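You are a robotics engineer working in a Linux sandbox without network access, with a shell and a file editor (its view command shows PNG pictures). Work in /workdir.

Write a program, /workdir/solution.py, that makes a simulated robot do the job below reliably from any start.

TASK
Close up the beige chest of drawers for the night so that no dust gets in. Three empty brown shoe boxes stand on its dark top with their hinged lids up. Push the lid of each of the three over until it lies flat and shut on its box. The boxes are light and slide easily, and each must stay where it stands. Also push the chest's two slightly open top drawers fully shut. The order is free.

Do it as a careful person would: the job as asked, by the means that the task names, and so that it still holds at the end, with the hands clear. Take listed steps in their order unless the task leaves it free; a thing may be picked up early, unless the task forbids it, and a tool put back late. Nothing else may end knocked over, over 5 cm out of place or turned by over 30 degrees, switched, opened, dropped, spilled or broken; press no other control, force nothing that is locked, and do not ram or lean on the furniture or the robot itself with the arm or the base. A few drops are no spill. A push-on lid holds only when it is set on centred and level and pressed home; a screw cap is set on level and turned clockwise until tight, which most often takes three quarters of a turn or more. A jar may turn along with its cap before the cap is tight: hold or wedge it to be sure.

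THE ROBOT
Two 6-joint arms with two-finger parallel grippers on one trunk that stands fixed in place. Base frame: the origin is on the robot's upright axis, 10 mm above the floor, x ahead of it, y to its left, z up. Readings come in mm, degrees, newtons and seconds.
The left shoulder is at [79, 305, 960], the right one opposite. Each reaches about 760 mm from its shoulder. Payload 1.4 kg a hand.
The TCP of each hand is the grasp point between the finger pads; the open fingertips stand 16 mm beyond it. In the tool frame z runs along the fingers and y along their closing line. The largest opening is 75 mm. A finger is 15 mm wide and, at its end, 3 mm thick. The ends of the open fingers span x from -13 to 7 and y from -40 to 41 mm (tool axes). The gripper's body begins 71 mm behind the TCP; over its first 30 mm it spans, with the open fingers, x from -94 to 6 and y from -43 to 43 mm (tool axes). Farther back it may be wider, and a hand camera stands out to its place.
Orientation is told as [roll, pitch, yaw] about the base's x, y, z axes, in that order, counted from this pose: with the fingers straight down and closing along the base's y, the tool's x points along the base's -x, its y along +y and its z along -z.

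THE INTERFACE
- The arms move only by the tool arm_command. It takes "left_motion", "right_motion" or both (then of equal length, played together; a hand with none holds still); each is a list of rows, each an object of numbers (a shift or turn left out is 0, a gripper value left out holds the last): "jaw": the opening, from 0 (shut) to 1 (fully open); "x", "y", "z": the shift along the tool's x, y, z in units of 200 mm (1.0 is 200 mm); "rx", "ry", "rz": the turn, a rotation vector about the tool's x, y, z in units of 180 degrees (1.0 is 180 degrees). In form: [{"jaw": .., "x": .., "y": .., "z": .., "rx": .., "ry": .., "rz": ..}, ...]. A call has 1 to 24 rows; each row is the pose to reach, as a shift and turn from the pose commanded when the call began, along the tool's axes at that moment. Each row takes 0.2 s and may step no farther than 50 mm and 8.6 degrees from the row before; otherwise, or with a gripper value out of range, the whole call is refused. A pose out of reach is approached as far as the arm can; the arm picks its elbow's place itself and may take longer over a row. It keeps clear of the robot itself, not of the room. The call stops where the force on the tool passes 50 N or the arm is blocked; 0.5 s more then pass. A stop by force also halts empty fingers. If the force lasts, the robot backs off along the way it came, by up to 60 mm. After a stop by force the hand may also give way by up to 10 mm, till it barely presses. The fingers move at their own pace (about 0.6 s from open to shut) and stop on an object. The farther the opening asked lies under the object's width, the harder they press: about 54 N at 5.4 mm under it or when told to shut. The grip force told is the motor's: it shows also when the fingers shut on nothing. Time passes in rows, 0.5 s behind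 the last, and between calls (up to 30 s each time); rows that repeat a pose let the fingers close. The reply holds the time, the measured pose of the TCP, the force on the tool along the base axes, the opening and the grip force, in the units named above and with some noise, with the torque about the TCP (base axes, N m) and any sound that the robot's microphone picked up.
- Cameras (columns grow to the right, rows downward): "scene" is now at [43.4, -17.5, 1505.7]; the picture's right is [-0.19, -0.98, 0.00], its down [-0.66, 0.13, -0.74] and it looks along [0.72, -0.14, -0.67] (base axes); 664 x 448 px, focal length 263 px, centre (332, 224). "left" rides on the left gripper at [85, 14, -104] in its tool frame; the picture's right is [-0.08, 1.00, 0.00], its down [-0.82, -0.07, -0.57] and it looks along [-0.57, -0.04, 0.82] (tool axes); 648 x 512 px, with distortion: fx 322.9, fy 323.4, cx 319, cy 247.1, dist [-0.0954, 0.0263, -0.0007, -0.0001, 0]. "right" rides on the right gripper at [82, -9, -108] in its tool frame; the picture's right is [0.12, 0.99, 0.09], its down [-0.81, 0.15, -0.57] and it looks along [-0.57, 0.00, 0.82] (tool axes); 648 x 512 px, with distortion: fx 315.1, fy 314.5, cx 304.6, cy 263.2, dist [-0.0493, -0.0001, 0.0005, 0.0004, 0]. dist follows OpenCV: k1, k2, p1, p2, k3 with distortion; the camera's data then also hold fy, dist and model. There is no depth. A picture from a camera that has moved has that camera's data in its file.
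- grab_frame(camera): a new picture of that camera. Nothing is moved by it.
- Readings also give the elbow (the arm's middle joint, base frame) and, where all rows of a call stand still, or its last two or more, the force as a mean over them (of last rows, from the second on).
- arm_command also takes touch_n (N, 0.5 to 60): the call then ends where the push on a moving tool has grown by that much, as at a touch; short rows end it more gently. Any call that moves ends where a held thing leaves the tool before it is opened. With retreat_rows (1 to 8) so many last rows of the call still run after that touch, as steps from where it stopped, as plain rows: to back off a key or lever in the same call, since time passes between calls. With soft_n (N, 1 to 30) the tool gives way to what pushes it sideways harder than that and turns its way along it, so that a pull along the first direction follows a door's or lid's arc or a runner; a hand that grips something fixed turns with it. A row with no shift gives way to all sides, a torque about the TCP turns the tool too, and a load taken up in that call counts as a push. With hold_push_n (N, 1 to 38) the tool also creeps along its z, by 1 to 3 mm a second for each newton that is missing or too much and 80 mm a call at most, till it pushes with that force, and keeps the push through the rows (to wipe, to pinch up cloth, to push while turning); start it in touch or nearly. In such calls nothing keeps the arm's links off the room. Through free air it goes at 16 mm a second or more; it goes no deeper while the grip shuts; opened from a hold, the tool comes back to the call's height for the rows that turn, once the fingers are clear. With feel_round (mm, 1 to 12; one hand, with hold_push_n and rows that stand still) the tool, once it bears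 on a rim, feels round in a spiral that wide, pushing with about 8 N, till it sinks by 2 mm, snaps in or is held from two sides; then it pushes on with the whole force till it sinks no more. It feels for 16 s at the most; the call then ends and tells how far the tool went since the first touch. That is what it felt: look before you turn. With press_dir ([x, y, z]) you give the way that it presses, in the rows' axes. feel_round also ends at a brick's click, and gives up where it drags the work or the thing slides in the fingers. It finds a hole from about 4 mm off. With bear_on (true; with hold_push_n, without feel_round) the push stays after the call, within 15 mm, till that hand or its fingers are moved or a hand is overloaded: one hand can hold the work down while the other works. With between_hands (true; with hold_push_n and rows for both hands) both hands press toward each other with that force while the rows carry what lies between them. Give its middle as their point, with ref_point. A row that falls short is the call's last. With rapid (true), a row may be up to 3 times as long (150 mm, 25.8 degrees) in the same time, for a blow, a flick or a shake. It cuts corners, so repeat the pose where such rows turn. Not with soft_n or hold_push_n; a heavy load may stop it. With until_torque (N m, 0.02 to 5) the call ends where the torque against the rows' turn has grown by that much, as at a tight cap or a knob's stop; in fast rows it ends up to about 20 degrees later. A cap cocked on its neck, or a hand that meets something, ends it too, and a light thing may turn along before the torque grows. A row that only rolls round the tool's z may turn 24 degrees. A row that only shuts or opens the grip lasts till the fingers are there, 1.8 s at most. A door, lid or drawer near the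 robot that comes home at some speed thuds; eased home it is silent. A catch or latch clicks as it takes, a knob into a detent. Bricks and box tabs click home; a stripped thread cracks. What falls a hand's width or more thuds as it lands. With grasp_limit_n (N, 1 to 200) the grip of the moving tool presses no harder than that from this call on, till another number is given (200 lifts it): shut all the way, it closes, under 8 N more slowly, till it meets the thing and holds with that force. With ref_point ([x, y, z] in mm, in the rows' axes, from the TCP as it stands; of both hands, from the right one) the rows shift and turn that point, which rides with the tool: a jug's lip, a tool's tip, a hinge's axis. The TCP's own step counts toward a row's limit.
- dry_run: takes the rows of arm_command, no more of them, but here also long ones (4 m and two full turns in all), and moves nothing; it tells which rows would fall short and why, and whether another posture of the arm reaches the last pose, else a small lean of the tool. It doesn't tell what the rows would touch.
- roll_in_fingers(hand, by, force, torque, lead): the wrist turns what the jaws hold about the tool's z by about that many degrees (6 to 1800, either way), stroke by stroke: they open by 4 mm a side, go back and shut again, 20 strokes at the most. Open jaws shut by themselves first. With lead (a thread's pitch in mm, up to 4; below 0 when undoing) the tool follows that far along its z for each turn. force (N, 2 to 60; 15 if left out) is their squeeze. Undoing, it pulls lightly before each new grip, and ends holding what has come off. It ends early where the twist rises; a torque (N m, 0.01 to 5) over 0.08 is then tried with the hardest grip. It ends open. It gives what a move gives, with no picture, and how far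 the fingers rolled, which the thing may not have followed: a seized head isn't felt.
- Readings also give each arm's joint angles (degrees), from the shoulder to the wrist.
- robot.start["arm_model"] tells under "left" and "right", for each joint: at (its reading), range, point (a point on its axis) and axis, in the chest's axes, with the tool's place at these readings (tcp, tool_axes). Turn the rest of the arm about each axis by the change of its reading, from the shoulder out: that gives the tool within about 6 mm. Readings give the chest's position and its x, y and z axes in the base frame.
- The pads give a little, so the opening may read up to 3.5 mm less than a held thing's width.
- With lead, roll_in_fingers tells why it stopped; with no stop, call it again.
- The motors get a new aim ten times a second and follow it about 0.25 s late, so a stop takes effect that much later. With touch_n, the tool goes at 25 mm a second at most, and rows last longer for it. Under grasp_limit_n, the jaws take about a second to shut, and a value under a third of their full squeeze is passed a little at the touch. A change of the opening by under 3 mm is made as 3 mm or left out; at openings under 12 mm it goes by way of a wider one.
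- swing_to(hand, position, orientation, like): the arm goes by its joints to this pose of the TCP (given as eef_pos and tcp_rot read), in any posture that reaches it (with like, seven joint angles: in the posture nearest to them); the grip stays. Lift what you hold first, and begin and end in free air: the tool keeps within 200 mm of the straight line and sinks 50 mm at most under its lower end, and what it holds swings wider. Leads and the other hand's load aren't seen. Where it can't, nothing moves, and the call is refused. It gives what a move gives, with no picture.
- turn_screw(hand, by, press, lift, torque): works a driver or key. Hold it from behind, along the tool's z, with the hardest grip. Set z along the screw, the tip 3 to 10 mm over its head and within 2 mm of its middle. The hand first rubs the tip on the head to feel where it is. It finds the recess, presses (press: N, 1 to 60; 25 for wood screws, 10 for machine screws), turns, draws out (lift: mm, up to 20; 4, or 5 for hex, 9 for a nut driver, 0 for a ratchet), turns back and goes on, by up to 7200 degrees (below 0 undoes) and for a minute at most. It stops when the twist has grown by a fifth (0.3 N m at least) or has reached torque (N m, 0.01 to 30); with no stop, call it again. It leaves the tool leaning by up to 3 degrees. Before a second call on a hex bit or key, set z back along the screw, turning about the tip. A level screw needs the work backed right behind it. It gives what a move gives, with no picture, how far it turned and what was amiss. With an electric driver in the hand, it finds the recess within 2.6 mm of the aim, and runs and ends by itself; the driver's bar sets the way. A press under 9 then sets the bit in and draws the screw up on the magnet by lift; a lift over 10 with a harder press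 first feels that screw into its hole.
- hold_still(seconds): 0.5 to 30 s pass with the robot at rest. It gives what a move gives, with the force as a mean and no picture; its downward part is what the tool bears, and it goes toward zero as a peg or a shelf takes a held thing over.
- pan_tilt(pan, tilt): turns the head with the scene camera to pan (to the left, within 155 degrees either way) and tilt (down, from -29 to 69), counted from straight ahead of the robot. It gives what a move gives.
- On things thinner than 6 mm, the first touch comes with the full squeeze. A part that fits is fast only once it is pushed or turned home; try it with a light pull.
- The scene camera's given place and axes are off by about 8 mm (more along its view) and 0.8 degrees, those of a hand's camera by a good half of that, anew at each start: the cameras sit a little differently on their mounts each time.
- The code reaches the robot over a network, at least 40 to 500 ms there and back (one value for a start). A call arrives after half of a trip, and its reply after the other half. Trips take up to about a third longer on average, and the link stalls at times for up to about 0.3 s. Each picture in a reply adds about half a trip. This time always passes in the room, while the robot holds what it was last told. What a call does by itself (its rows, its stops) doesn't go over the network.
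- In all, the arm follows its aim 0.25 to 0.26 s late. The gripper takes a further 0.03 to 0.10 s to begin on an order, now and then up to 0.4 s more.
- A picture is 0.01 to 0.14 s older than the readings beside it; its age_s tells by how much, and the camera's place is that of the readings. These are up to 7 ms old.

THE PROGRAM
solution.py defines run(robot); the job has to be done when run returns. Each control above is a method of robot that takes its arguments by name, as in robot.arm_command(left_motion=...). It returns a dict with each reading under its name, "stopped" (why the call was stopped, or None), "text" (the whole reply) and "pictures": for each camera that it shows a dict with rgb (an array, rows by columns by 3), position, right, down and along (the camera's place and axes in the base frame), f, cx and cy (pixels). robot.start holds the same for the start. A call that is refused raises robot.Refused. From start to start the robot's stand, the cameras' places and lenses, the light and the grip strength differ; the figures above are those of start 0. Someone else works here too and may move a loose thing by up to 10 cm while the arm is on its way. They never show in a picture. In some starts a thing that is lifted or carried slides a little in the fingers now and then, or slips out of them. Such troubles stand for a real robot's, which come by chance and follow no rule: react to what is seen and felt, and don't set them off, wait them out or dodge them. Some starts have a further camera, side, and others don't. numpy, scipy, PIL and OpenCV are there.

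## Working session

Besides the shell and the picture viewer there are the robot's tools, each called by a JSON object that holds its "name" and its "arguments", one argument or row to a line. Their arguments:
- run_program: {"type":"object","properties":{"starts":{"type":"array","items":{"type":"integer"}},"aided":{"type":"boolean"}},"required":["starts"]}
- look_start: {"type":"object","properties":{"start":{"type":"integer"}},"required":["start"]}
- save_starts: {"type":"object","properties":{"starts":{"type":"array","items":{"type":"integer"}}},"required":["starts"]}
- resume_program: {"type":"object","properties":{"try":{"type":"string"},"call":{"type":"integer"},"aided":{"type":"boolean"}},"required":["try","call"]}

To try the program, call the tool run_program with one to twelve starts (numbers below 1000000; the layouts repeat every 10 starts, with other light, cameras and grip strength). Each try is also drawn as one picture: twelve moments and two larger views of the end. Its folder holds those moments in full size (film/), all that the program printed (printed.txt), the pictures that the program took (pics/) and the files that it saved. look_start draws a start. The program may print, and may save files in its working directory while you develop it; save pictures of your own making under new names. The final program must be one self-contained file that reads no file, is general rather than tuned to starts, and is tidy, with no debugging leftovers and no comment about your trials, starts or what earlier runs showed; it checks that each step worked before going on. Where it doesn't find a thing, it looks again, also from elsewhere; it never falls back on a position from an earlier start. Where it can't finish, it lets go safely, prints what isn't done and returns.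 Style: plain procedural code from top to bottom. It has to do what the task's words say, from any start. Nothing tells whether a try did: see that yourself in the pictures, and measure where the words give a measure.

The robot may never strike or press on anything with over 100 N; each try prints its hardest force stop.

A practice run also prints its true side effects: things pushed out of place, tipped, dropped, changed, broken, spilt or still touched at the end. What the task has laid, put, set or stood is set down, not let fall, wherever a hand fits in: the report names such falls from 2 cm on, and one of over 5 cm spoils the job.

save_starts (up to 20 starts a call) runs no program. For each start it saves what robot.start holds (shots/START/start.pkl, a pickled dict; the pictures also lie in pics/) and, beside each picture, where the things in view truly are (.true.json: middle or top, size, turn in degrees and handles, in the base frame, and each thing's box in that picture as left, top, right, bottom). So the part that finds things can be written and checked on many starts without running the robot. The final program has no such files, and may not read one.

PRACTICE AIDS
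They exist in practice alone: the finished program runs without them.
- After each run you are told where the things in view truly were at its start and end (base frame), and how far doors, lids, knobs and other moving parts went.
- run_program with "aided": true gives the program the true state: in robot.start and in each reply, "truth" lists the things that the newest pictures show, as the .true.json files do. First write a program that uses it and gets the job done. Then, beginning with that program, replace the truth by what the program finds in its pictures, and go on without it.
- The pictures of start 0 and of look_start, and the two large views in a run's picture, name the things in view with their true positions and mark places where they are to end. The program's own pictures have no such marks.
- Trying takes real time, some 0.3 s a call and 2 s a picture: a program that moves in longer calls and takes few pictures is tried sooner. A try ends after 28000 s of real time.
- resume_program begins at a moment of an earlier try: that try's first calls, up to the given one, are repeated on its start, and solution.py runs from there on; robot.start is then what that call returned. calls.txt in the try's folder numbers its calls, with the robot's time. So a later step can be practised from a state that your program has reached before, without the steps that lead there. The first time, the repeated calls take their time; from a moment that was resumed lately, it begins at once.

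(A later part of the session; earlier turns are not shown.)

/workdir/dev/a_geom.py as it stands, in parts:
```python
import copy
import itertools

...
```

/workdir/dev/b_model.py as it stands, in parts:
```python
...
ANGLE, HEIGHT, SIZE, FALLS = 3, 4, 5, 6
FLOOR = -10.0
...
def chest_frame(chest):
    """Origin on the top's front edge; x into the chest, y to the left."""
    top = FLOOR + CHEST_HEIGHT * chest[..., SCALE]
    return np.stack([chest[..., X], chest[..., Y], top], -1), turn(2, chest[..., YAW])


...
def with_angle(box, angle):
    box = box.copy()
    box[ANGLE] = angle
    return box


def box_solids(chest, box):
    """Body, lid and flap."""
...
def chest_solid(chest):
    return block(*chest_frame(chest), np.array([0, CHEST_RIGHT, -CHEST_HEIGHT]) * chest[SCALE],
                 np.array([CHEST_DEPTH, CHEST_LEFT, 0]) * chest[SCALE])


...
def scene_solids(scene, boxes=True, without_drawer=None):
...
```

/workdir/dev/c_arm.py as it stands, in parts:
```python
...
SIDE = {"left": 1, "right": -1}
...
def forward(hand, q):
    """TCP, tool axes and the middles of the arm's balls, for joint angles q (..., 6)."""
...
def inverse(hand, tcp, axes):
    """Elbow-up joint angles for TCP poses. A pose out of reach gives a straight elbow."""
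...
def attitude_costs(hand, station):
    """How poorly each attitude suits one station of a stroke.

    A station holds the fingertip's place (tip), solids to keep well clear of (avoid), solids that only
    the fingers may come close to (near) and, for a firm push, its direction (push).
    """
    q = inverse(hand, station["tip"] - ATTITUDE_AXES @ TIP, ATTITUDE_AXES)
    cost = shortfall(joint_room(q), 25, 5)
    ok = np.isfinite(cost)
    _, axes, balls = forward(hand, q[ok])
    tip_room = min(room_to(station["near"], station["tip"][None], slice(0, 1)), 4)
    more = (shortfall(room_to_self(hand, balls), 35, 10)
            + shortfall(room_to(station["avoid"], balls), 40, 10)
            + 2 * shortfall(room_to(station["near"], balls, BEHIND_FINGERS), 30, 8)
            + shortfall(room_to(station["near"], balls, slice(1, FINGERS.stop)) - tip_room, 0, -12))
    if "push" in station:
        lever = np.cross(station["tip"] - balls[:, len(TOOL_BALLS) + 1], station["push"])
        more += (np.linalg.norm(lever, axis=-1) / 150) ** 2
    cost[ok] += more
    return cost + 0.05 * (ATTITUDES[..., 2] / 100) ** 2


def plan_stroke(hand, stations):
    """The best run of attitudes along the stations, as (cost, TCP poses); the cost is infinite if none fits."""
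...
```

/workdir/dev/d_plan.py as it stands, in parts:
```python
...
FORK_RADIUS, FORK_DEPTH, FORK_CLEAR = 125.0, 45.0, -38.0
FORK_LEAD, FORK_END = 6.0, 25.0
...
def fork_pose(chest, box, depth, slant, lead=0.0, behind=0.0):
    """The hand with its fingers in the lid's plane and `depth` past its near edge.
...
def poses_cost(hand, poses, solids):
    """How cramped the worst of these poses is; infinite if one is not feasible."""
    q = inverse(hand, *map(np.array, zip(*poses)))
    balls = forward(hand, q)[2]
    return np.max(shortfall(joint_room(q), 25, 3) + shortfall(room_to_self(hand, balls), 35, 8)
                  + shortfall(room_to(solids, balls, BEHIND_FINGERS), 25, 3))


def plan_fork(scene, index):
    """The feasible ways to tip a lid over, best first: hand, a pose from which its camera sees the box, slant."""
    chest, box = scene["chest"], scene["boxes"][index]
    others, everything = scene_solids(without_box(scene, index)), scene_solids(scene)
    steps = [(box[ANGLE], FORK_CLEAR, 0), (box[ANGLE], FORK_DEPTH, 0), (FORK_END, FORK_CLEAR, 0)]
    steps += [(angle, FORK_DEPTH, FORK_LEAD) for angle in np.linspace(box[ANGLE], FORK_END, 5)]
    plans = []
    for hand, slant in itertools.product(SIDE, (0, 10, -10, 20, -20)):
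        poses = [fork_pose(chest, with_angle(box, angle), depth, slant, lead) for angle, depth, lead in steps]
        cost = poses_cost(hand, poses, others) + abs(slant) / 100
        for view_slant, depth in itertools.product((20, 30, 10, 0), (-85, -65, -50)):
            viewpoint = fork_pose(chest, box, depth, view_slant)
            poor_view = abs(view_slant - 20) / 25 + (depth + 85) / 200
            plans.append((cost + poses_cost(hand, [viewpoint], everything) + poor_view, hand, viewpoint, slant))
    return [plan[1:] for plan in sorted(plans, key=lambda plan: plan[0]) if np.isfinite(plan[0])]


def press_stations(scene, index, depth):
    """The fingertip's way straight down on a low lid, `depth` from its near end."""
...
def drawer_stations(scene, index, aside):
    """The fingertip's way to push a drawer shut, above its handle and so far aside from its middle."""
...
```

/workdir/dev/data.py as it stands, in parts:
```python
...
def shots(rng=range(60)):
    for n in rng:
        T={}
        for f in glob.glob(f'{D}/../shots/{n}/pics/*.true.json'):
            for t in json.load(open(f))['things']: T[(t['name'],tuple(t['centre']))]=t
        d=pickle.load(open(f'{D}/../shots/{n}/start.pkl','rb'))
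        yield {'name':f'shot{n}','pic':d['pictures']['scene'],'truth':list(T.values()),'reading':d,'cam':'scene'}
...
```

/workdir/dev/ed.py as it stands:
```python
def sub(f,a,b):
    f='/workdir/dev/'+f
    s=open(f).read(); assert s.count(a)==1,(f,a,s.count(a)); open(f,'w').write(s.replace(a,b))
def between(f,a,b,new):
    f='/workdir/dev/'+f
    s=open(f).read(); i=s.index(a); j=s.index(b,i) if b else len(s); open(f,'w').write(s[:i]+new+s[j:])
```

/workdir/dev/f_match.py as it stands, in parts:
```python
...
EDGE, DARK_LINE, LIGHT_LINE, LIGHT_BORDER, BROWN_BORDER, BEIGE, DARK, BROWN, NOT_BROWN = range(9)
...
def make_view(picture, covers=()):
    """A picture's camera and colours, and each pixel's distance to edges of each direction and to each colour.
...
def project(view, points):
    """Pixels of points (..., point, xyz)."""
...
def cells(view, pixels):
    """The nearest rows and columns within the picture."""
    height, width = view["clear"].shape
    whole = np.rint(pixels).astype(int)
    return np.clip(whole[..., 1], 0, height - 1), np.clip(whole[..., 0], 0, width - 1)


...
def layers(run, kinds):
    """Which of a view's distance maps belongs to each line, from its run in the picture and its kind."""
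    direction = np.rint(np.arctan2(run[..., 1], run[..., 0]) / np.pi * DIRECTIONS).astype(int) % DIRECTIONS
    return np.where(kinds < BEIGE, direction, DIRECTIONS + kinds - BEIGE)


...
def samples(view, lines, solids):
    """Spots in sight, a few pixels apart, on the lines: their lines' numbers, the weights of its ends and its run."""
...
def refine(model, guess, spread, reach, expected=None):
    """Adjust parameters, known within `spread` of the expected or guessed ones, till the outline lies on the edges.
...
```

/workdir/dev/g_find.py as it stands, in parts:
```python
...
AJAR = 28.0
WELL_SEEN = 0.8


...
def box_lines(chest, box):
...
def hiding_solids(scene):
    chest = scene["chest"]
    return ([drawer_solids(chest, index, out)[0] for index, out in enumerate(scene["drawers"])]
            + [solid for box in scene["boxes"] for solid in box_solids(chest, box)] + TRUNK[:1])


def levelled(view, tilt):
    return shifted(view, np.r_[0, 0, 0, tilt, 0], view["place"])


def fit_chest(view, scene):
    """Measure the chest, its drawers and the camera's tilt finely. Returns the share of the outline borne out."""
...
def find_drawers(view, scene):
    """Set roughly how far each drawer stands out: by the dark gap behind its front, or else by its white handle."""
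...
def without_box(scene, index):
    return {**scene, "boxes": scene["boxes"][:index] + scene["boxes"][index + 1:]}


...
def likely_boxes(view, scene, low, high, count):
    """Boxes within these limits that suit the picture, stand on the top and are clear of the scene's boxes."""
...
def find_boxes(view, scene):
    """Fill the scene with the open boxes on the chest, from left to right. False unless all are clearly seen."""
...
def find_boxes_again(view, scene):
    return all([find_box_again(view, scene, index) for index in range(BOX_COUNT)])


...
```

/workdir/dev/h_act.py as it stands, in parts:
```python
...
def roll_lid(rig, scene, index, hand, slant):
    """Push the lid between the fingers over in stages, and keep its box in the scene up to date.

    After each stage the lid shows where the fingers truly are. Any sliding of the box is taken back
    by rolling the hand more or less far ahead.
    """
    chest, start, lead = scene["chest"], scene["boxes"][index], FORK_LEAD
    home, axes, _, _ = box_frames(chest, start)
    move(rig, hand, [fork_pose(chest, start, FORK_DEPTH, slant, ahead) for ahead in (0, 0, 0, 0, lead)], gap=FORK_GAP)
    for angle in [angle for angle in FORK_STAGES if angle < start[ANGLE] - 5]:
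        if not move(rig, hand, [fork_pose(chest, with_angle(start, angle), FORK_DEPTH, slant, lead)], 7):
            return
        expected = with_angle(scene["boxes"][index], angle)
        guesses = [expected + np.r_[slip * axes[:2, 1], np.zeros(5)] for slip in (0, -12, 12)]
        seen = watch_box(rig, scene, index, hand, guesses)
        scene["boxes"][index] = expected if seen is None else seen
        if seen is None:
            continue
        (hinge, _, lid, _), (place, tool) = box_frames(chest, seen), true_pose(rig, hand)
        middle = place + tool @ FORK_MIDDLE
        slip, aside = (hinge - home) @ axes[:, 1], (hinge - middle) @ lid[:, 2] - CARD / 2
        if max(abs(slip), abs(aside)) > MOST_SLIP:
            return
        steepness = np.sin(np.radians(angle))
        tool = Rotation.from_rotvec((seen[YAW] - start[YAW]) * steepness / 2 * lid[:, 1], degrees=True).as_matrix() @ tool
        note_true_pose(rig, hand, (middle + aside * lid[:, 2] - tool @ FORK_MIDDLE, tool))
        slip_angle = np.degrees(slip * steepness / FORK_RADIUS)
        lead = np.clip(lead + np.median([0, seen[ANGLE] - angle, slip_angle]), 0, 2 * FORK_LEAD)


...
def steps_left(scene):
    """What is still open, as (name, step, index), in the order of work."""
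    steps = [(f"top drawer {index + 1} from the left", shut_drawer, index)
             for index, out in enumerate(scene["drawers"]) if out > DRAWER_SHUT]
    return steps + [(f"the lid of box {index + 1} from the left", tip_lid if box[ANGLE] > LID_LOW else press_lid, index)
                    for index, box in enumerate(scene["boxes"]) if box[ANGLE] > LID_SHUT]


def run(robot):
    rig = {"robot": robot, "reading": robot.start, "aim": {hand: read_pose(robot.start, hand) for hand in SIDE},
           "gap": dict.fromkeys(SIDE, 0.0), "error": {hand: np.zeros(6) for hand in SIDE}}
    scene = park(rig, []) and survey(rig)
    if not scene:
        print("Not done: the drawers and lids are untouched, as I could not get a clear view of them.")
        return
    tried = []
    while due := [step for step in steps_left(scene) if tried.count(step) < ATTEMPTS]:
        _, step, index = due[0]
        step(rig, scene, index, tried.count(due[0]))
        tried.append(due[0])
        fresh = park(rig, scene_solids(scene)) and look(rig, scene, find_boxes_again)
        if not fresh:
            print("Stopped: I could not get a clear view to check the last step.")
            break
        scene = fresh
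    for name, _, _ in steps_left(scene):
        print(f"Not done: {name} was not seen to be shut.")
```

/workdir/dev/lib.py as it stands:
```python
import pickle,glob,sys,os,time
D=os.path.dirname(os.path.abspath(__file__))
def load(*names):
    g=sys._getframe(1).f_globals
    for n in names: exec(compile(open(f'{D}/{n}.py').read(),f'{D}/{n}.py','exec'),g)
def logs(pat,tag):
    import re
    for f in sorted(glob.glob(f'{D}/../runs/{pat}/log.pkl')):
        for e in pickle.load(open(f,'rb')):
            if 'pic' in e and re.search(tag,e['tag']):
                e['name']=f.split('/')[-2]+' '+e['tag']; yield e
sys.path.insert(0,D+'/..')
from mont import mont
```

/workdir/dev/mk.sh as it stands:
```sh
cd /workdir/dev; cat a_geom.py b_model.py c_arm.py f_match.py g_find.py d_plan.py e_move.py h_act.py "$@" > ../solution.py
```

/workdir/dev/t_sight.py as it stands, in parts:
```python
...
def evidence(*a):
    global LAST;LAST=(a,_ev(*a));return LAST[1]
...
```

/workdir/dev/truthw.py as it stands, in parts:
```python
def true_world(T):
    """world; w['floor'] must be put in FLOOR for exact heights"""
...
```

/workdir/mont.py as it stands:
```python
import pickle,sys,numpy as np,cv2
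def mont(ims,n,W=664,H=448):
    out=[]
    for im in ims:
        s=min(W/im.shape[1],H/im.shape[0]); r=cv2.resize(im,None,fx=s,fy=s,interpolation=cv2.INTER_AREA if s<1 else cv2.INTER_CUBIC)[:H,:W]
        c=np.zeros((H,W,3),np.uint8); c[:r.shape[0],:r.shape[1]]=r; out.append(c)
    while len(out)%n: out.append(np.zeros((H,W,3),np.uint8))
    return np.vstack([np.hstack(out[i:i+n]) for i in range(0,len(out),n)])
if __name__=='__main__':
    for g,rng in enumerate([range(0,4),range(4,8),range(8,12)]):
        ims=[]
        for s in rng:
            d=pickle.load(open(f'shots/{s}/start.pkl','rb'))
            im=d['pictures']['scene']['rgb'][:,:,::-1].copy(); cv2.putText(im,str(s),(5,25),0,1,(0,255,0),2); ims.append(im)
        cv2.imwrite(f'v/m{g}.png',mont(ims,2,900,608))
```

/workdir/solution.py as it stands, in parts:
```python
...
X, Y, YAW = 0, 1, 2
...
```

```bash
cd /workdir/dev; cat > t_plan.py <<'E'
from lib import *
load('a_geom','b_model','c_arm','f_match','g_find','d_plan','e_move','h_act','truthw','draw','data')
for e in shots(range(0,11)):
    w=true_world(e['truth']);FLOOR=w['floor'];print(e['name'],w['chest'])
    w['drawers'][:]=0
    for i in range(3):
        chest,box=w['chest'],w['boxes'][i];others=scene_solids(without_box(w,i))
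        steps = [(box[ANGLE], FORK_CLEAR, 0), (box[ANGLE], FORK_DEPTH, 0), (FORK_END, FORK_CLEAR, 0)]
        steps += [(angle, FORK_DEPTH, FORK_LEAD) for angle in np.linspace(box[ANGLE], FORK_END, 5)]
        C=np.array([[poses_cost(h,[fork_pose(chest, with_angle(box, a), d, s, l) for a,d,l in steps],others) for s in(-20,-10,0,10,20)] for h in SIDE])
        h,vp,s=plan_fork(w,i)[0];print('   ',i,h[0],s,C[0],C[1],box[:4].round());w['boxes'][i][3]=0
E
python t_plan.py; grep -A22 "tip_lid 1 0" ../runs/014_start23/trace.txt | cut -c1-190;  grep -A9 "press_lid 1 0" ../runs/014_start23/trace.txt | cut -c1-190
```

```text
shot0 [404.37 -97.07  -6.82   1.  ]
    0 l 0 [0. 0. 0. 0. 0.] [inf inf inf inf inf] [614. 161. -15.  85.]
    1 r 0 [inf inf inf inf inf] [0.99 0.8  0.84  inf  inf] [ 576. -122.   -1.   90.]
    2 r 0 [inf inf inf inf inf] [0.31 0.27 0.24 0.7   inf] [ 541. -374.   -3.   93.]
shot1 [420.89 207.46  -6.78   0.95]
    0 l 0 [0.   0.   0.   0.   0.18] [inf inf inf inf inf] [621. 453.  -6.  97.]
    1 l 0 [0.14 0.05 0.   0.   0.  ] [inf inf inf inf inf] [591. 195. -12.  96.]
    2 l 0 [ inf 0.37 0.46  inf  inf] [ inf 0.78 0.48  inf  inf] [564. -65. -11.  88.]
shot2 [361.75 254.56   2.39   0.96]
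    0 l 0 [0.08 0.1  0.1  0.38 0.65] [inf inf inf inf inf] [514. 539.   3.  97.]
    1 l -10 [0.66 0.11 0.22 0.32 0.86] [0.24 0.1   inf  inf  inf] [534. 266.  12.  85.]
    2 l 0 [ inf 0.44 0.48  inf  inf] [ inf 0.65 0.51  inf  inf] [545.  -3.  -4.  93.]
shot3 [367.88 240.39  -3.4    0.97]
    0 l 0 [0.1  0.15 0.17 0.37 0.65] [inf inf inf inf inf] [544. 498.  -3. 108.]
    1 l 20 [0.26 0.36 0.6  0.57 0.24] [inf inf inf inf inf] [534. 230.   0.  90.]
    2 l -10 [ inf 0.31 0.41  inf  inf] [ inf  inf 0.81  inf  inf] [525. -33.  -9.  93.]
shot4 [462.01 221.12  -5.63   0.96]
    0 l 0 [0.   0.   0.   0.   0.05] [inf inf inf inf inf] [655. 475.  -3.  91.]
    1 l 0 [0.16 0.08 0.06 0.49  inf] [0.59  inf  inf  inf  inf] [632. 212.   2.  89.]
    2 l 0 [0.77 0.11 0.19 0.59  inf] [ inf 0.52 0.32  inf  inf] [602. -55. -12.  93.]
shot5 [408.54 214.44  -3.14   0.93]
    0 l 0 [0.02 0.   0.   0.06 0.31] [inf inf inf inf inf] [583. 471.  -3.  97.]
    1 l 10 [0.42 0.28 0.14 0.03 0.  ] [0.88  inf  inf  inf  inf] [577. 217.  -4.  86.]
    2 l -10 [0.94 0.1  0.59  inf  inf] [ inf 0.1  0.59  inf  inf] [560. -44.   2. 100.]
shot6 [392.15 275.64   1.84   0.92]
    0 l 0 [0.03 0.   0.   0.11 0.41] [inf inf inf inf inf] [542. 548.   5.  87.]
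    1 l 20 [0.75 0.52 0.31 0.13 0.03] [inf inf inf inf inf] [550. 274.   2.  86.]
    2 r -10 [0.98 0.08 0.55  inf  inf] [0.56 0.08 0.54  inf  inf] [562.  23.   8.  80.]
shot7 [ 409.22 -313.55   -1.6     1.03]
    0 r 0 [0.24 0.01  inf  inf  inf] [0.   0.   0.03 0.34 0.63] [601. -27.  -4.  92.]
    1 r 0 [inf inf inf inf inf] [0.3  0.04 0.02 0.03 0.14] [ 594. -323.    3.   91.]
    2 r -10 [inf inf inf inf inf] [0.35 0.02 0.16 0.62  inf] [ 577. -592.   -5.   80.]
shot8 [492.27  -6.37  -0.93   0.95]
    0 l 0 [0. 0. 0. 0. 0.] [inf inf inf inf inf] [661. 266.  -2.  86.]
    1 l 0 [0.  0.  0.  0.1 inf] [0.13 0.   0.01 0.26  inf] [659.   1.  -7.  96.]
    2 r 0 [inf inf inf inf inf] [0.   0.   0.04 0.48  inf] [ 649. -265.    1.  100.]
shot9 [412.15  25.73   0.49   0.96]
    0 l 0 [0.32 0.17 0.05 0.   0.  ] [inf inf inf inf inf] [573. 299.   1.  90.]
    1 r 0 [ inf 0.07 0.09 0.63  inf] [0.06 0.   0.09 0.59  inf] [582.  27.   1. 102.]
    2 r -10 [inf inf inf inf inf] [0.14 0.05 0.18 0.84  inf] [ 579. -241.    4.   93.]
shot10 [402.84 -34.76  -6.84   0.92]
    0 l 10 [0.48 0.3  0.12 0.01 0.  ] [inf inf inf inf inf] [596. 202. -15.  85.]
    1 l 0 [ inf 0.01 0.01 0.   0.01] [ inf 0.   0.21 0.67 0.72] [560. -50.  -7.  90.]
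    2 r 10 [inf inf inf inf inf] [0.99 1.35 1.34 0.55  inf] [ 530. -303.   -7.   93.]
tip_lid 1 0 t 168 near [0. 0.] yaw 0.0 lid 89.9
   mv near [0. 0.] yaw 0.0 lid 89.9 gap 0.0 F [ 2.   2.  -3.7] lag [-0.   0.2 -4.6] [ 0.3  0.3  0.1  0.7 -0.7 -0.2]
   mv near [0. 0.] yaw 0.0 lid 89.9 gap 66.0 F [ 0.8 -0.7  1.1] lag [-0.6 -0.1 -3. ] [-0.   0.2  0.1  0.6 -0.3 -0.3]
  sight True [181.   97.7] err [-9.8 -0.2 -4.3  1.4 -0.3 -0.6] moved [-3.4  2.3 -7.9]
   mv near [0. 0.] yaw 0.0 lid 89.9 gap 66.0 F [-1.8  1.1 -3.3] lag [-2.5  1.6 -2.7] [-0.4 -0.1  0.3  0.9  0.8 -0.6]
  sight True [204.   97.1] err [-12.1  -0.9  -4.7   1.5  -0.5  -0.2] moved [-1.9  0.5  0.1]
  watch [-1.1  1.7] [-0.2 90.8] [50. 93.] aside -1.1 | true near [0. 0.] yaw 0.0 lid 89.9
   mv near [0. 0.] yaw 0.0 lid 89.9 gap 37.0 F [-4.2  0.5 -1.7] lag [-3.6  0.9 -3.2] [-0.3 -0.3  0.4  0.9  0.4 -0.5]
   mv near [ 7.  -1.4] yaw 0.6 lid 89.8 gap 22.1 F [-2.9  1.7 -2.4] lag [-4.1  1.1 -1.7] [-0.4 -0.7  0.7  0.4  0.5 -0.4]
   mv near [ 11.  -17.6] yaw -0.6 lid 84.1 gap 7.6 F [ 0.3  0.6 -1.3] lag [-0.5  0.5 -1. ] [-0.2  0.1 -0.1  0.4  0.6  0.1]
   mv near [ 11.  -13.1] yaw -1.1 lid 75.3 gap 7.6 F [ 2.5 -2.4  5.4] lag [-0.6 -1.1 -2. ] [-0.4  0.1  0.2 -0.   0.3  0.4]
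  watch [ 11.6 -12.6] [-1.3 75.9] [65.  91.8] aside 7.3 | true near [ 11.  -13.1] yaw -1.1 lid 75.3
   mv near [ 9.1 -6.2] yaw -2.3 lid 54.9 gap 7.6 F [ 1.8 -2.2  2.7] lag [ 0.3 -1.7 -0.5] [-0.5  0.4 -0.7  0.8  0.5 -0. ]
  watch [10.4 -6.2] [-2.3 55.5] [89.  96.1] aside -0.6 | true near [ 9.1 -6.2] yaw -2.3 lid 54.7
   mv near [ 9.2 -4.8] yaw -2.9 lid 38.1 gap 7.6 F [ 3.  -2.   3.5] lag [ 1.  -1.2  1.4] [-0.4  0.4 -1.   1.   0.5  0.2]
  watch [10.5 -4.6] [-2.5 38.9] [71.  91.8] aside 0.1 | true near [ 9.2 -4.8] yaw -2.9 lid 38.1
   mv near [ 9.2 -3.8] yaw -2.9 lid 25.6 gap 7.6 F [ 0.7 -1.9  3.2] lag [ 0.3 -1.   4.3] [-0.1 -0.  -0.6  0.1 -0.1  0.4]
  watch [ 9.8 -4.5] [-2.6 26.4] [77.  93.5] aside 4.9 | true near [ 9.2 -3.8] yaw -2.9 lid 25.6
   mv near [16.4 -2.9] yaw -4.0 lid 25.0 gap 36.6 F [-3.4  1.6 -2.3] lag [-1.3  1.4 -2.9] [ 0.1 -0.4  0.7 -0.   0.4 -0.5]
   mv near [16.4 -2.9] yaw -4.0 lid 25.0 gap 36.6 F [ 1.4 -2.4 -0.1] lag [ 1.6 -0.7  2.9] [-0.4  0.1 -0.  -0.9  0.5 -0.5]
= tip_lid 1 left near [16.4 -2.9] yaw -4.0 lid 25.0
 look (array([ 0.5, -0.3]), array([-0.8, 25.5, 93.5])) true (array([-0., -0.]), array([-0., 25., 93.]))
press_lid 1 0 t 218 near [16.4 -2.9] yaw -4.0 lid 25.0
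press_lid 1 0 t 218 near [16.4 -2.9] yaw -4.0 lid 25.0
   mv near [16.4 -2.9] yaw -4.0 lid 25.0 gap 0.0 F [ 5.4 -0.1  6.7] lag [-0.1  0.5 -0.3] [ 0.1  0.3 -0.6  0.5 -0.1 -0.4]
   ! arm_command None thud
   mv near [21.4 -2.9] yaw -4.0 lid -0.0 gap 0.0 F [4.1 0.3 4.7] lag [ 8.1  0.8 19.2] [ 0.1 -0.7 -1.2 -2.   0.2  0.1]
   mv near [21.4 -2.9] yaw -4.0 lid -0.0 gap 0.0 F [-5.   0.5  1.8] lag [23.4  1.7 44.7] [ 0.1 -2.3 -1.4 -6.7  0.9  1.2]
   mv near [21.4 -2.9] yaw -4.0 lid -0.0 gap 0.0 F [-2.4  0.6  5.8] lag [23.7  1.5 46.8] [ 0.1 -2.3 -1.8 -6.4  0.9  1.1]
   mv near [21.4 -2.9] yaw -4.0 lid -0.0 gap 0.0 F [-8.3  0.8 -8.2] lag [-1.8  0.6  1.7] [ 0.1 -0.8  1.  -0.5 -0.1  0.2]
= press_lid 1 left near [21.4 -2.9] yaw -4.0 lid -0.0
 look (array([ 0.5, -0.3]), array([-1.2,  0.1, 93.5])) true (array([-0., -0.]), array([-0., -0., 93.]))
tip_lid 2 0 t 251 near [0. 0.] yaw 0.0 lid 93.0
```

```bash
cd /workdir/dev; cat > t_rand.py <<'E'
from lib import *
load('a_geom','b_model','c_arm','f_match','g_find','d_plan','e_move','h_act','truthw','draw','data')
W=[true_world(e['truth']) for e in shots(range(11))]
R=np.random.default_rng(int(sys.argv[1]))
def best(choices):
    for h,(p,st) in itertools.product(SIDE,choices):
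        if plan_stroke(h,st)[1]: return h[0]
    return 'X'
bad=0
for n in range(int(sys.argv[2])):
    a,b=W[R.integers(11)],W[R.integers(11)]
    chest=b['chest']+np.r_[R.uniform(-25,25),R.uniform(-60,60),R.uniform(-4,6),0];chest[3]=R.uniform(.92,1.08)
    w={'chest':chest,'drawers':np.full(2,60*chest[3]),'boxes':[]}
    o,A=chest_frame(a['chest']);o2,A2=chest_frame(chest)
    for x in a['boxes']:
        p=o2+A2@((np.r_[x[:2],o[2]]-o)@A)/a['chest'][3]*chest[3]
        w['boxes'].append(np.r_[p[:2],x[2]-a['chest'][2]+chest[2]+R.uniform(-1,1),x[3]+R.uniform(-3,3),x[4:]])
    out=[]
    for i in range(2):
        out.append(best([(0,drawer_stations(w,i,a)) for a in(0,-110,110,-180,180)]));w['drawers'][i]=0
    for i in range(3):
        P=plan_fork(w,i);out.append('X' if not P else P[0][0][0]+str(sorted({p[2] for p in P})).replace(' ',''));w['boxes'][i][3]=25
        out.append(best([(0,press_stations(w,i,d)) for d in(135,100,65)]));w['boxes'][i][3]=0
    if 'X' in out or any(o[1:]=='[20]' for o in out): bad+=1;print(chest,*out,np.array(w['boxes'])[:,1:3].round().ravel())
print('bad',bad)
E
(python t_rand.py 1 60 > /tmp/r1 & python t_rand.py 2 60 > /tmp/r2; wait); cat /tmp/r1 /tmp/r2
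```

```text
[404.05 -40.48  -7.96   1.04] l l l[-20,-10,0,10,20] l X l r[-20,-10,0,10] r [ 224.  -16.  -69.   -1. -332.   -4.]
bad 1
[339.38 234.15   5.84   0.92] l l l[-20,-10,0,10,20] l l[20] l l[-10,0] l [509.   6. 258.   1.   7.   2.]
[395.98  76.43   0.56   1.  ] l l l[-20,-10,0,10,20] l X l r[-20,-10,0,10] r [ 360.   -8.   74.    8. -182.    5.]
bad 2
```

```bash
cd /workdir/dev; cat > t_map.py <<'E'
from lib import *
load('a_geom','b_model','c_arm','f_match','g_find','d_plan','e_move','h_act','truthw','draw','data')
def cost(h,chest,box,s,S,end=FORK_END,clear=FORK_CLEAR):
    steps = [(box[ANGLE], clear, 0), (box[ANGLE], FORK_DEPTH, 0), (end, clear, 0)]
    steps += [(angle, FORK_DEPTH, FORK_LEAD) for angle in np.linspace(box[ANGLE], end, 5)]
    P=[fork_pose(chest, with_angle(box, a), d, s, l) for a,d,l in steps]
    return poses_cost(h,P,S),inverse(h,*map(np.array,zip(*P)))
for sc in(.92,1,1.08):
  for yaw in(-12,0,12):
    print('scale',sc,'yaw',yaw)
    for x in(510,540,570,600,640,680):
        row=''
        for y in range(-350,351,25):
            chest=np.array([x-170*sc,y,0,sc]);box=np.array([x,y,yaw,97,108,1,1.]);S=[chest_solid(chest)]
            ok=lambda sl,**k:any(np.isfinite(cost(h,chest,box,s,S,**k)[0]) for h in SIDE for s in sl)
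            row+='.' if ok((0,10,-10,-20)) else 'f' if ok((5,-5,-15,-25,-30,-40)) else '2' if ok((15,20,30)) else 'e' if ok((0,10,-10,-20,5,-5,-15,-25,-30),end=32) else 'X'
        print(x,row)
chest=np.array([404,-40,-8,1.04]);box=np.array([585,-69,-1,95,108,1,1.])
for s in(-20,-10,0,10): print(s,cost('right',chest,box,s,[]))
E
python t_map.py
```

```text
scale 0.92 yaw -12
510 .............................
540 .............................
570 .............................
600 .............................
640 .............................
680 .............................
scale 0.92 yaw 0
510 2.......................2....
540 .............................
570 .............................
600 .............................
640 .............................
680 .............................
scale 0.92 yaw 12
510 ..f2.......................2.
540 .............................
570 .............................
600 .............................
640 .............................
680 .............................
scale 1 yaw -12
510 ..f2Xf....................f2X
540 .............................
570 .............................
600 .............................
640 .............................
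680 .............................
scale 1 yaw 0
510 .............................
540 .............................
570 .............................
600 .............................
640 .............................
680 .............................
scale 1 yaw 12
510 .............................
540 .............................
570 .............................
600 .............................
640 .............................
680 .............................
scale 1.08 yaw -12
510 ..2XXXf...................2XX
540 .............................
570 .............................
600 .............................
640 .............................
680 .............................
scale 1.08 yaw 0
510 .f....fff................f...
540 .............................
570 .............................
600 .............................
640 .............................
680 .............................
scale 1.08 yaw 12
510 .............................
540 .............................
570 .............................
600 .............................
640 .............................
680 .............................
-20 (np.float64(0.0), array([[ 40.72, -33.09, 129.06, -32.53, -40.36, -12.62],
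       [ 28.45, -17.72, 119.64, -34.89, -29.21,  -6.37],
       [ 57.16, -15.37, 128.49, -33.9 , -39.4 , -73.23],
       [ 28.03, -18.01, 119.73, -34.25, -26.8 , -11.65],
       [ 33.81, -14.38, 117.23, -34.11, -26.57, -29.47],
       [ 38.58, -10.68, 116.02, -33.32, -26.34, -45.91],
       [ 42.13,  -7.22, 116.22, -32.11, -26.22, -61.06],
       [ 44.45,  -4.21, 117.81, -30.73, -26.29, -75.24]]))
-10 (np.float64(0.0), array([[ 40.54, -32.96, 119.63, -10.06, -41.63,  -3.91],
       [ 28.2 , -18.27, 111.21, -14.42, -29.58,  -0.64],
       [ 59.71, -11.83, 122.29, -27.22, -51.44, -70.63],
       [ 28.27, -18.22, 111.16, -14.34, -28.61,  -6.53],
       [ 35.29, -13.78, 108.68, -16.17, -32.58, -24.89],
       [ 40.85,  -9.24, 108.06, -18.77, -35.53, -42.23],
       [ 44.85,  -4.96, 109.29, -21.82, -37.55, -58.5 ],
       [ 47.37,  -1.21, 112.26, -25.21, -38.83, -73.88]]))
0 (np.float64(0.0), array([[ 39.51, -29.93, 108.31,  11.62, -40.51,   5.  ],
       [ 27.49, -16.09, 100.57,   5.51, -28.49,   5.  ],
       [ 61.25,  -7.7 , 114.57, -16.87, -62.25, -65.  ],
       [ 28.06, -15.79, 100.34,   5.45, -29.06,  -1.  ],
       [ 36.2 , -10.83,  97.66,   3.16, -37.2 , -18.5 ],
       [ 42.46,  -5.93,  97.77,  -1.84, -43.46, -36.  ],
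       [ 46.81,  -1.41, 100.47,  -9.06, -47.81, -53.5 ],
       [ 49.48,   2.63, 105.34, -17.97, -50.48, -71.  ]]))
10 (np.float64(0.1493619874620875), array([[ 37.72, -24.67,  95.69,  31.52, -37.17,  12.73],
       [ 26.38, -11.49,  87.92,  24.67, -26.07,  10.01],
       [ 61.89,  -2.48, 103.7 ,   2.16, -71.5 , -52.63],
       [ 27.41, -10.92,  87.35,  24.92, -28.11,   4.39],
       [ 36.54,  -5.32,  83.73,  24.01, -40.07, -10.69],
       [ 43.37,  -0.3 ,  84.21,  18.61, -49.61, -26.82],
       [ 48.01,   3.8 ,  88.77,   8.25, -56.61, -44.85],
       [ 50.8 ,   7.3 ,  96.55,  -7.13, -61.1 , -65.38]]))
```

```bash
cd /workdir/dev; python - <<'E'
from ed import *
sub('d_plan.py',"(0, 10, -10, 20, -20)","(0, 10, -10, -20)")
sub('h_act.py','''        _, step, index = due[0]
        step(rig, scene, index, tried.count(due[0]))
        tried.append(due[0])
''','''        step = min(due, key=tried.count)
        _, action, index = step
        action(rig, scene, index, tried.count(step))
        tried.append(step)
''')
sub('h_act.py',"as (name, step, index), in the order of work","as (name, action, index), in the order of work")
sub('h_act.py','''        tool = Rotation.from_rotvec((seen[YAW] - start[YAW]) * steepness / 2 * lid[:, 1], degrees=True).as_matrix() @ tool
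''','''        skew = (seen[YAW] - start[YAW]) * steepness / 2
        tool = Rotation.from_rotvec(skew * lid[:, 1], degrees=True).as_matrix() @ tool
''')
sub('a_geom.py','''import copy
''','''"""Shut the chest's two top drawers and the lids of the three shoe boxes on it.

The head camera finds the chest and the boxes by fitting their outlines to its picture. A fingertip pushes
each drawer home. Each lid is pushed over with its edge loose between the fingers, then pressed down flat.
After every step the arms go aside and everything is measured anew; what is still open is tried again.
Lengths are in mm, angles in degrees and forces in newtons.
"""
import copy
''')
E
sh mk.sh; cd ..; awk 'length>120{print FILENAME": "FNR}' solution.py; python - <<'E'
import ast,re,collections
src=open('/workdir/solution.py').read();t=ast.parse(src)
loads=collections.Counter(n.id for n in ast.walk(t) if isinstance(n,ast.Name) and isinstance(n.ctx,ast.Load))
for n in t.body:
    names=[n.name] if isinstance(n,ast.FunctionDef) else [x.id for x in ast.walk(n) if isinstance(x,ast.Name) and isinstance(x.ctx,ast.Store)] if isinstance(n,ast.Assign) else []
    for x in names:
        if not loads[x]: print('unused global',x)
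for f in ast.walk(t):
    if isinstance(f,ast.FunctionDef):
        L={n.id for n in ast.walk(f) if isinstance(n,ast.Name) and isinstance(n.ctx,ast.Load)}
        S={n.id for n in ast.walk(f) if isinstance(n,ast.Name) and isinstance(n.ctx,ast.Store)}|{a.arg for a in f.args.args}
        if S-L-{'_'}: print(f.name,S-L-{'_'})
E
wc solution.py; grep -n "truth\|start [0-9]\|open(" solution.py
```

```text
attitude_costs {'axes'}
 1132  7340 56054 solution.py
```

```bash
cd /workdir/dev; python - <<'E'
from ed import *
sub('c_arm.py',"    _, axes, balls = forward(hand, q[ok])\n","    balls = forward(hand, q[ok])[2]\n")
E
cat > t_again.py <<'E'
from lib import *
load('a_geom','b_model','c_arm','f_match','g_find','d_plan','e_move','h_act','truthw','draw')
_fb=fit_box
def fit_box(*a):
    r=_fb(*a);SH.append(r[1]);return r
import collections
R=collections.defaultdict(list)
for e in logs(sys.argv[1],'^look'):
    SH=[];view,fresh=make_view(e['pic']),copy.deepcopy(e['args'])
    fit_chest(view, fresh);find_drawers(levelled(view, fresh["tilt"]), fresh);c=fit_chest(view,fresh);find_boxes_again(levelled(view, fresh["tilt"]), fresh)
    w=true_world(e['truth'])
    R[e['name']].append(np.r_[c,SH,fresh['drawers']-w['drawers'],np.array(fresh['boxes'])[:,3]-np.array(w['boxes'])[:,3]])
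for k,v in R.items():
    v=np.array(v);print(k,len(v),v[:,:4].min(0),'dr',v[:,4:6].min().round(1),v[:,4:6].max().round(1),'lid',v[:,6:].min().round(1),v[:,6:].max().round(1))
E
(python t_again.py '013_*' > /tmp/r1 & python t_again.py '014_*' > /tmp/r2; wait); cat /tmp/r1 /tmp/r2
```

```text
013_start0 look 8 [0.98 0.93 0.97 0.88] dr -1.1 0.3 lid -0.2 1.1
013_start3 look 10 [0.97 0.96 0.92 0.97] dr 0.2 1.2 lid -0.9 0.9
013_start4 look 8 [0.98 0.97 0.98 0.98] dr -0.5 0.4 lid 0.1 1.5
013_start7 look 8 [0.96 0.99 0.95 0.89] dr -0.9 0.5 lid -0.3 1.0
013_start8 look 8 [0.99 0.91 0.99 0.9 ] dr -0.7 0.4 lid 0.2 0.7
013_start9 look 9 [0.99 0.93 0.97 0.87] dr -0.7 0.1 lid -0.1 0.9
014_start20 look 8 [0.99 0.94 0.97 0.84] dr -0.2 1.0 lid -0.1 0.8
014_start21 look 8 [0.98 0.95 0.93 0.97] dr -0.2 1.1 lid 0.3 1.4
014_start23 look 8 [0.98 0.97 0.94 0.98] dr -0.4 0.7 lid -1.2 1.4
014_start25 look 8 [0.99 0.94 0.92 0.99] dr 0.2 1.2 lid -0.1 0.8
014_start26 look 8 [0.99 0.96 0.94 0.96] dr -0.5 0.5 lid -1.0 0.6
014_start29 look 8 [0.99 0.96 0.98 0.9 ] dr -0.9 0.3 lid -0.2 0.7
```

```bash
cd /workdir/dev; cat > t_low.py <<'E'
from lib import *
load('a_geom','b_model','c_arm','f_match','g_find','d_plan','e_move','h_act','truthw','draw')
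ims=[]
for pat in('014_start20','013_start9'):
  for k,e in enumerate(logs(pat,'^look')):
    if k not in(0,5,7): continue
    view,fresh=make_view(e['pic']),copy.deepcopy(e['args'])
    fit_chest(view, fresh);find_drawers(levelled(view, fresh["tilt"]), fresh);c=fit_chest(view,fresh);v=levelled(view, fresh["tilt"]);find_boxes_again(v, fresh)
    lines,kinds=box_lines(fresh['chest'],fresh['boxes'][2]);S=hiding_solids(fresh)
    which, weights, run = samples(v, lines, S);px=project(v, (lines[which] * weights).sum(1))
    row, column = cells(v, px);ok = v["distances"][layers(run, kinds[which]), row, column] < 2.5
    z=3;im=cv2.resize(e['pic']['rgb'][:,:,::-1],None,fx=z,fy=z,interpolation=cv2.INTER_CUBIC)
    for p,o,kk in zip(px,ok,kinds[which]): cv2.circle(im,tuple(((p+.5)*z).astype(int)),1 if o else 2,(0,255,0) if o else (0,0,255) if kk<BEIGE else (255,0,255),-1)
    cx,cy=(px.mean(0)*z).astype(int);cy=max(cy,220);ims.append(im[cy-220:cy+220,cx-220:cx+220]);print(pat,k,ok.mean().round(2))
cv2.imwrite('../v/a.png',mont(ims,3,440,440))
E
python t_low.py
```

```text
014_start20 0 0.86
014_start20 5 0.89
014_start20 7 0.93
013_start9 0 0.94
013_start9 5 0.91
013_start9 7 0.96
```

View /workdir/v/a.png

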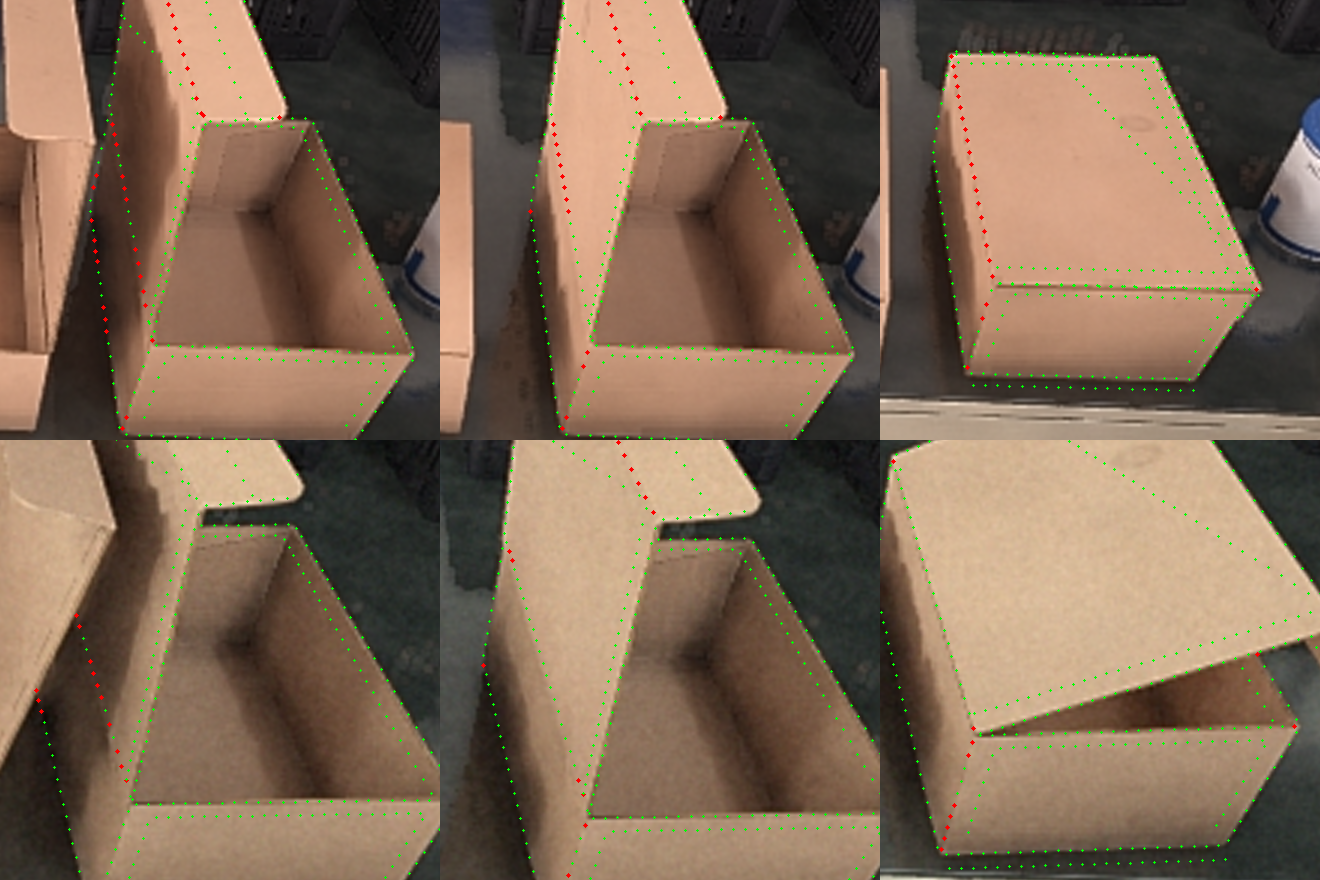

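```bash
cd /workdir/dev; cat > t_find.py <<'E'
from lib import *
load('a_geom','b_model','c_arm','f_match','g_find','d_plan','e_move','h_act','truthw','draw')
_fb=fit_box
def fit_box(*a):
    r=_fb(*a);SH.append(r[1]);return r
for e in logs(sys.argv[1],'^aimed'):
    SH=[];view,sc=make_view(e['pic']),copy.deepcopy(e['args'])
    fit_chest(view, sc);find_drawers(levelled(view, sc["tilt"]), sc);c=fit_chest(view,sc);v=levelled(view, sc["tilt"]);find_boxes(v, sc)
    chest=sc['chest'];low = [chest[X] + 40, chest[Y] - 600, chest[YAW] - 25, 50, 104, 1];high = [chest[X] + 320, chest[Y] + 450, chest[YAW] + 25, 125, 128, 1]
    fit_box(v, chest, [box for falls in (1, -1) for box in likely_boxes(v, sc, [*low, falls], [*high, falls], 60000)], hiding_solids(sc), (15, 15, 4, 6, 6, 0.01, 0))
    for i in range(3): fit_box(v,chest,[with_angle(sc['boxes'][i],0)],hiding_solids(without_box(sc,i)))
    print(e['name'],'right',np.array(SH[3:6]),'4th',round(SH[6],2),'as shut',np.array(SH[7:]))
E
(python t_find.py '013_*' > /tmp/r1 & python t_find.py '014_*' > /tmp/r2; wait); cat /tmp/r1 /tmp/r2
```

```text
013_start0 aimed right [0.97 0.93 0.9 ] 4th 0.52 as shut [0.86 0.99 0.89]
013_start3 aimed right [0.99 0.93 0.96] 4th 0.57 as shut [0.88 0.9  0.97]
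013_start4 aimed right [0.98 1.   0.97] 4th 0.6 as shut [0.86 0.96 0.98]
013_start7 aimed right [0.97 0.99 0.89] 4th 0.5 as shut [0.98 0.92 0.88]
013_start8 aimed right [0.94 1.   0.89] 4th 0.63 as shut [0.87 1.   0.94]
013_start9 aimed right [0.98 0.95 0.93] 4th 0.61 as shut [0.91 0.99 0.91]
014_start20 aimed right [0.98 0.94 0.84] 4th 0.69 as shut [0.86 0.96 0.87]
014_start21 aimed right [0.98 0.94 0.95] 4th 0.57 as shut [0.85 0.9  0.98]
014_start23 aimed right [0.99 0.98 0.93] 4th 0.63 as shut [0.89 0.89 0.96]
014_start25 aimed right [1.   0.92 0.94] 4th 0.69 as shut [0.85 0.85 0.99]
014_start26 aimed right [0.97 0.96 0.95] 4th 0.67 as shut [0.85 0.86 0.9 ]
014_start29 aimed right [0.97 0.96 0.93] 4th 0.72 as shut [0.92 0.99 0.91]
```

```bash
cd /workdir/dev; cat > t_marg.py <<'E'
from lib import *
load('a_geom','b_model','c_arm','f_match','g_find','d_plan','e_move','h_act','truthw','draw')
def fit_box(view, chest, guesses, solids, spread=(15, 15, 4, 6, 0, 0, 0)):
    def model(box):
        return view, *box_lines(chest, box), solids + box_solids(chest, box)
    fits = [refine(model, guess, spread, 5) for guess in guesses];ev=[evidence(*model(b)) for b in fits]
    k=max(range(len(fits)),key=lambda k:ev[k]);o=[(ev[j][0],fits[j][3]) for j in range(len(fits)) if abs(fits[j][3]-fits[k][3])>8] or [(0,0)]
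    M.append((ev[k][0]-max(o)[0],ev[k][0],int(fits[k][3]),int(max(o)[1]),len(M)%3))
    return fits[k],ev[k][1]
import collections
R=collections.defaultdict(list)
for e in logs(sys.argv[1],'^look'):
    M=R[e['name']];view,fresh=make_view(e['pic']),copy.deepcopy(e['args'])
    fit_chest(view, fresh);find_drawers(levelled(view, fresh["tilt"]), fresh);c=fit_chest(view,fresh);find_boxes_again(levelled(view, fresh["tilt"]), fresh)
for k,v in R.items(): print(k,np.array(sorted(v)[:4]).tolist())
E
(python t_marg.py '013_*' > /tmp/r1 & python t_marg.py '014_*' > /tmp/r2; wait); cat /tmp/r1 /tmp/r2
```

```text
013_start0 look [[44, 143, 90, 0, 1], [47, 145, 90, 0, 1], [48, 144, 91, 0, 1], [51, 102, 0, 100, 1]]
013_start3 look [[22, 98, 0, 116, 1], [31, 90, 0, 10, 0], [38, 146, 93, -1, 2], [39, 102, 0, 75, 2]]
013_start4 look [[32, 144, 93, 0, 2], [32, 146, 93, 0, 2], [33, 146, 93, 0, 2], [34, 106, 1, 75, 2]]
013_start7 look [[38, 71, 79, -1, 2], [39, 70, 79, -1, 2], [39, 71, 79, -1, 2], [40, 163, 92, 0, 0]]
013_start8 look [[31, 127, 100, -1, 2], [33, 134, 96, 0, 1], [35, 133, 96, -1, 1], [35, 133, 96, -1, 1]]
013_start9 look [[43, 146, 93, -1, 2], [44, 157, 102, 0, 1], [48, 115, 93, -1, 2], [51, 163, 102, 0, 1]]
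014_start20 look [[16, 78, 93, -2, 2], [19, 81, 93, -2, 2], [20, 86, 93, -2, 2], [21, 88, 93, -2, 2]]
014_start21 look [[42, 162, 88, 0, 2], [45, 160, 88, 0, 2], [45, 164, 88, 0, 2], [47, 163, 88, 0, 2]]
014_start23 look [[20, 104, 0, 121, 1], [38, 126, 1, 74, 2], [50, 106, 0, 14, 0], [53, 106, 0, 14, 0]]
014_start25 look [[31, 74, 0, 13, 0], [32, 73, 0, 13, 0], [32, 74, 0, 13, 0], [32, 86, 0, 114, 1]]
014_start26 look [[63, 115, 0, 21, 0], [66, 107, 0, 102, 0], [67, 102, 0, 102, 0], [67, 106, 0, 102, 0]]
014_start29 look [[44, 144, 102, 0, 1], [45, 146, 102, -1, 1], [47, 123, 93, -1, 2], [47, 148, 102, -1, 1]]
```

```bash
cd /workdir/dev; cat > t_marg.py <<'E'
from lib import *
load('a_geom','b_model','c_arm','f_match','g_find','d_plan','e_move','h_act','truthw','draw')
def feats(view, lines, kinds, solids):
    which, weights, run = samples(view, lines, solids)
    row, column = cells(view, project(view, (lines[which] * weights).sum(1)))
    ok = view["distances"][layers(run, kinds[which]), row, column] < 2.5;edge=kinds[which] < BEIGE
    br=view["distances"][-2,row,column]<2.5
    spots = np.unique((row // 5 * 1000 + column // 5)[ok & edge])
    return [len(spots),(~ok&edge&br).sum(),(~ok&edge&~br).sum(),(~ok&~edge).sum(),len(which)]
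def fit_box(view, chest, guesses, solids, spread=(15, 15, 4, 6, 0, 0, 0)):
    def model(box):
        return view, *box_lines(chest, box), solids + box_solids(chest, box)
    fits = [refine(model, guess, spread, 5) for guess in guesses];ev=[evidence(*model(b)) for b in fits]
    k=max(range(len(fits)),key=lambda k:ev[k])
    M.append((e['name'],len(M)%3,fits[k],feats(*model(fits[k])),[(f,feats(*model(f))) for f in fits if abs(f[3]-fits[k][3])>8]))
    return fits[k],ev[k][1]
M=[]
for e in logs(sys.argv[1],'^look'):
    view,fresh=make_view(e['pic']),copy.deepcopy(e['args'])
    fit_chest(view, fresh);find_drawers(levelled(view, fresh["tilt"]), fresh);c=fit_chest(view,fresh);find_boxes_again(levelled(view, fresh["tilt"]), fresh)
pickle.dump(M,open(sys.argv[2],'wb'))
E
(python t_marg.py '013_*' /tmp/m1 & python t_marg.py '014_*' /tmp/m2; wait); python - <<'E'
import pickle,numpy as np
M=pickle.load(open('/tmp/m1','rb'))+pickle.load(open('/tmp/m2','rb'))
for w in([1,1,1],[.5,1,1],[0,1,1],[.5,2,2],[0,2,2],[.3,3,3]):
    W=np.r_[1,-np.array(w),0];o=[]
    for lo,hi in((-5,5),(5,45),(45,130)):
        m=[np.dot(W,f)-max(np.dot(W,g) for _,g in O) for n,i,b,f,O in M if lo<b[3]<hi and O]
        o.append(np.percentile(m,[0,5,50]).round())
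    sh=[1-np.dot(np.minimum(w,1),f[1:4])/f[4] for n,i,b,f,O in M]
    print(w,*o,np.min(sh).round(2))
E
```

```text
[1, 1, 1] [20. 32. 69.] [ 73.  83. 104.] [16. 32. 55.] 0.84
[0.5, 1, 1] [ 8. 19. 56.] [60. 63. 79.] [22. 33. 53.] 0.91
[0, 1, 1] [-4. -0. 34.] [34. 38. 50.] [27. 33. 51.] 0.98
[0.5, 2, 2] [11. 28. 84.] [60. 64. 81.] [18. 34. 54.] 0.91
[0, 2, 2] [-1. 10. 59.] [38. 40. 51.] [24. 34. 51.] 0.98
[0.3, 3, 3] [  9.  31. 101.] [53. 55. 69.] [18. 34. 53.] 0.94
```

```bash
cd /workdir/dev; python - <<'E'
from ed import *
sub('g_find.py',"WELL_SEEN = 0.8\n","WELL_SEEN = 0.76\n")
E
sh mk.sh; cd ..; python -c "import solution"; cp solution.py /workdir/dev/final_v1.txt
```

```text
(no output)
```

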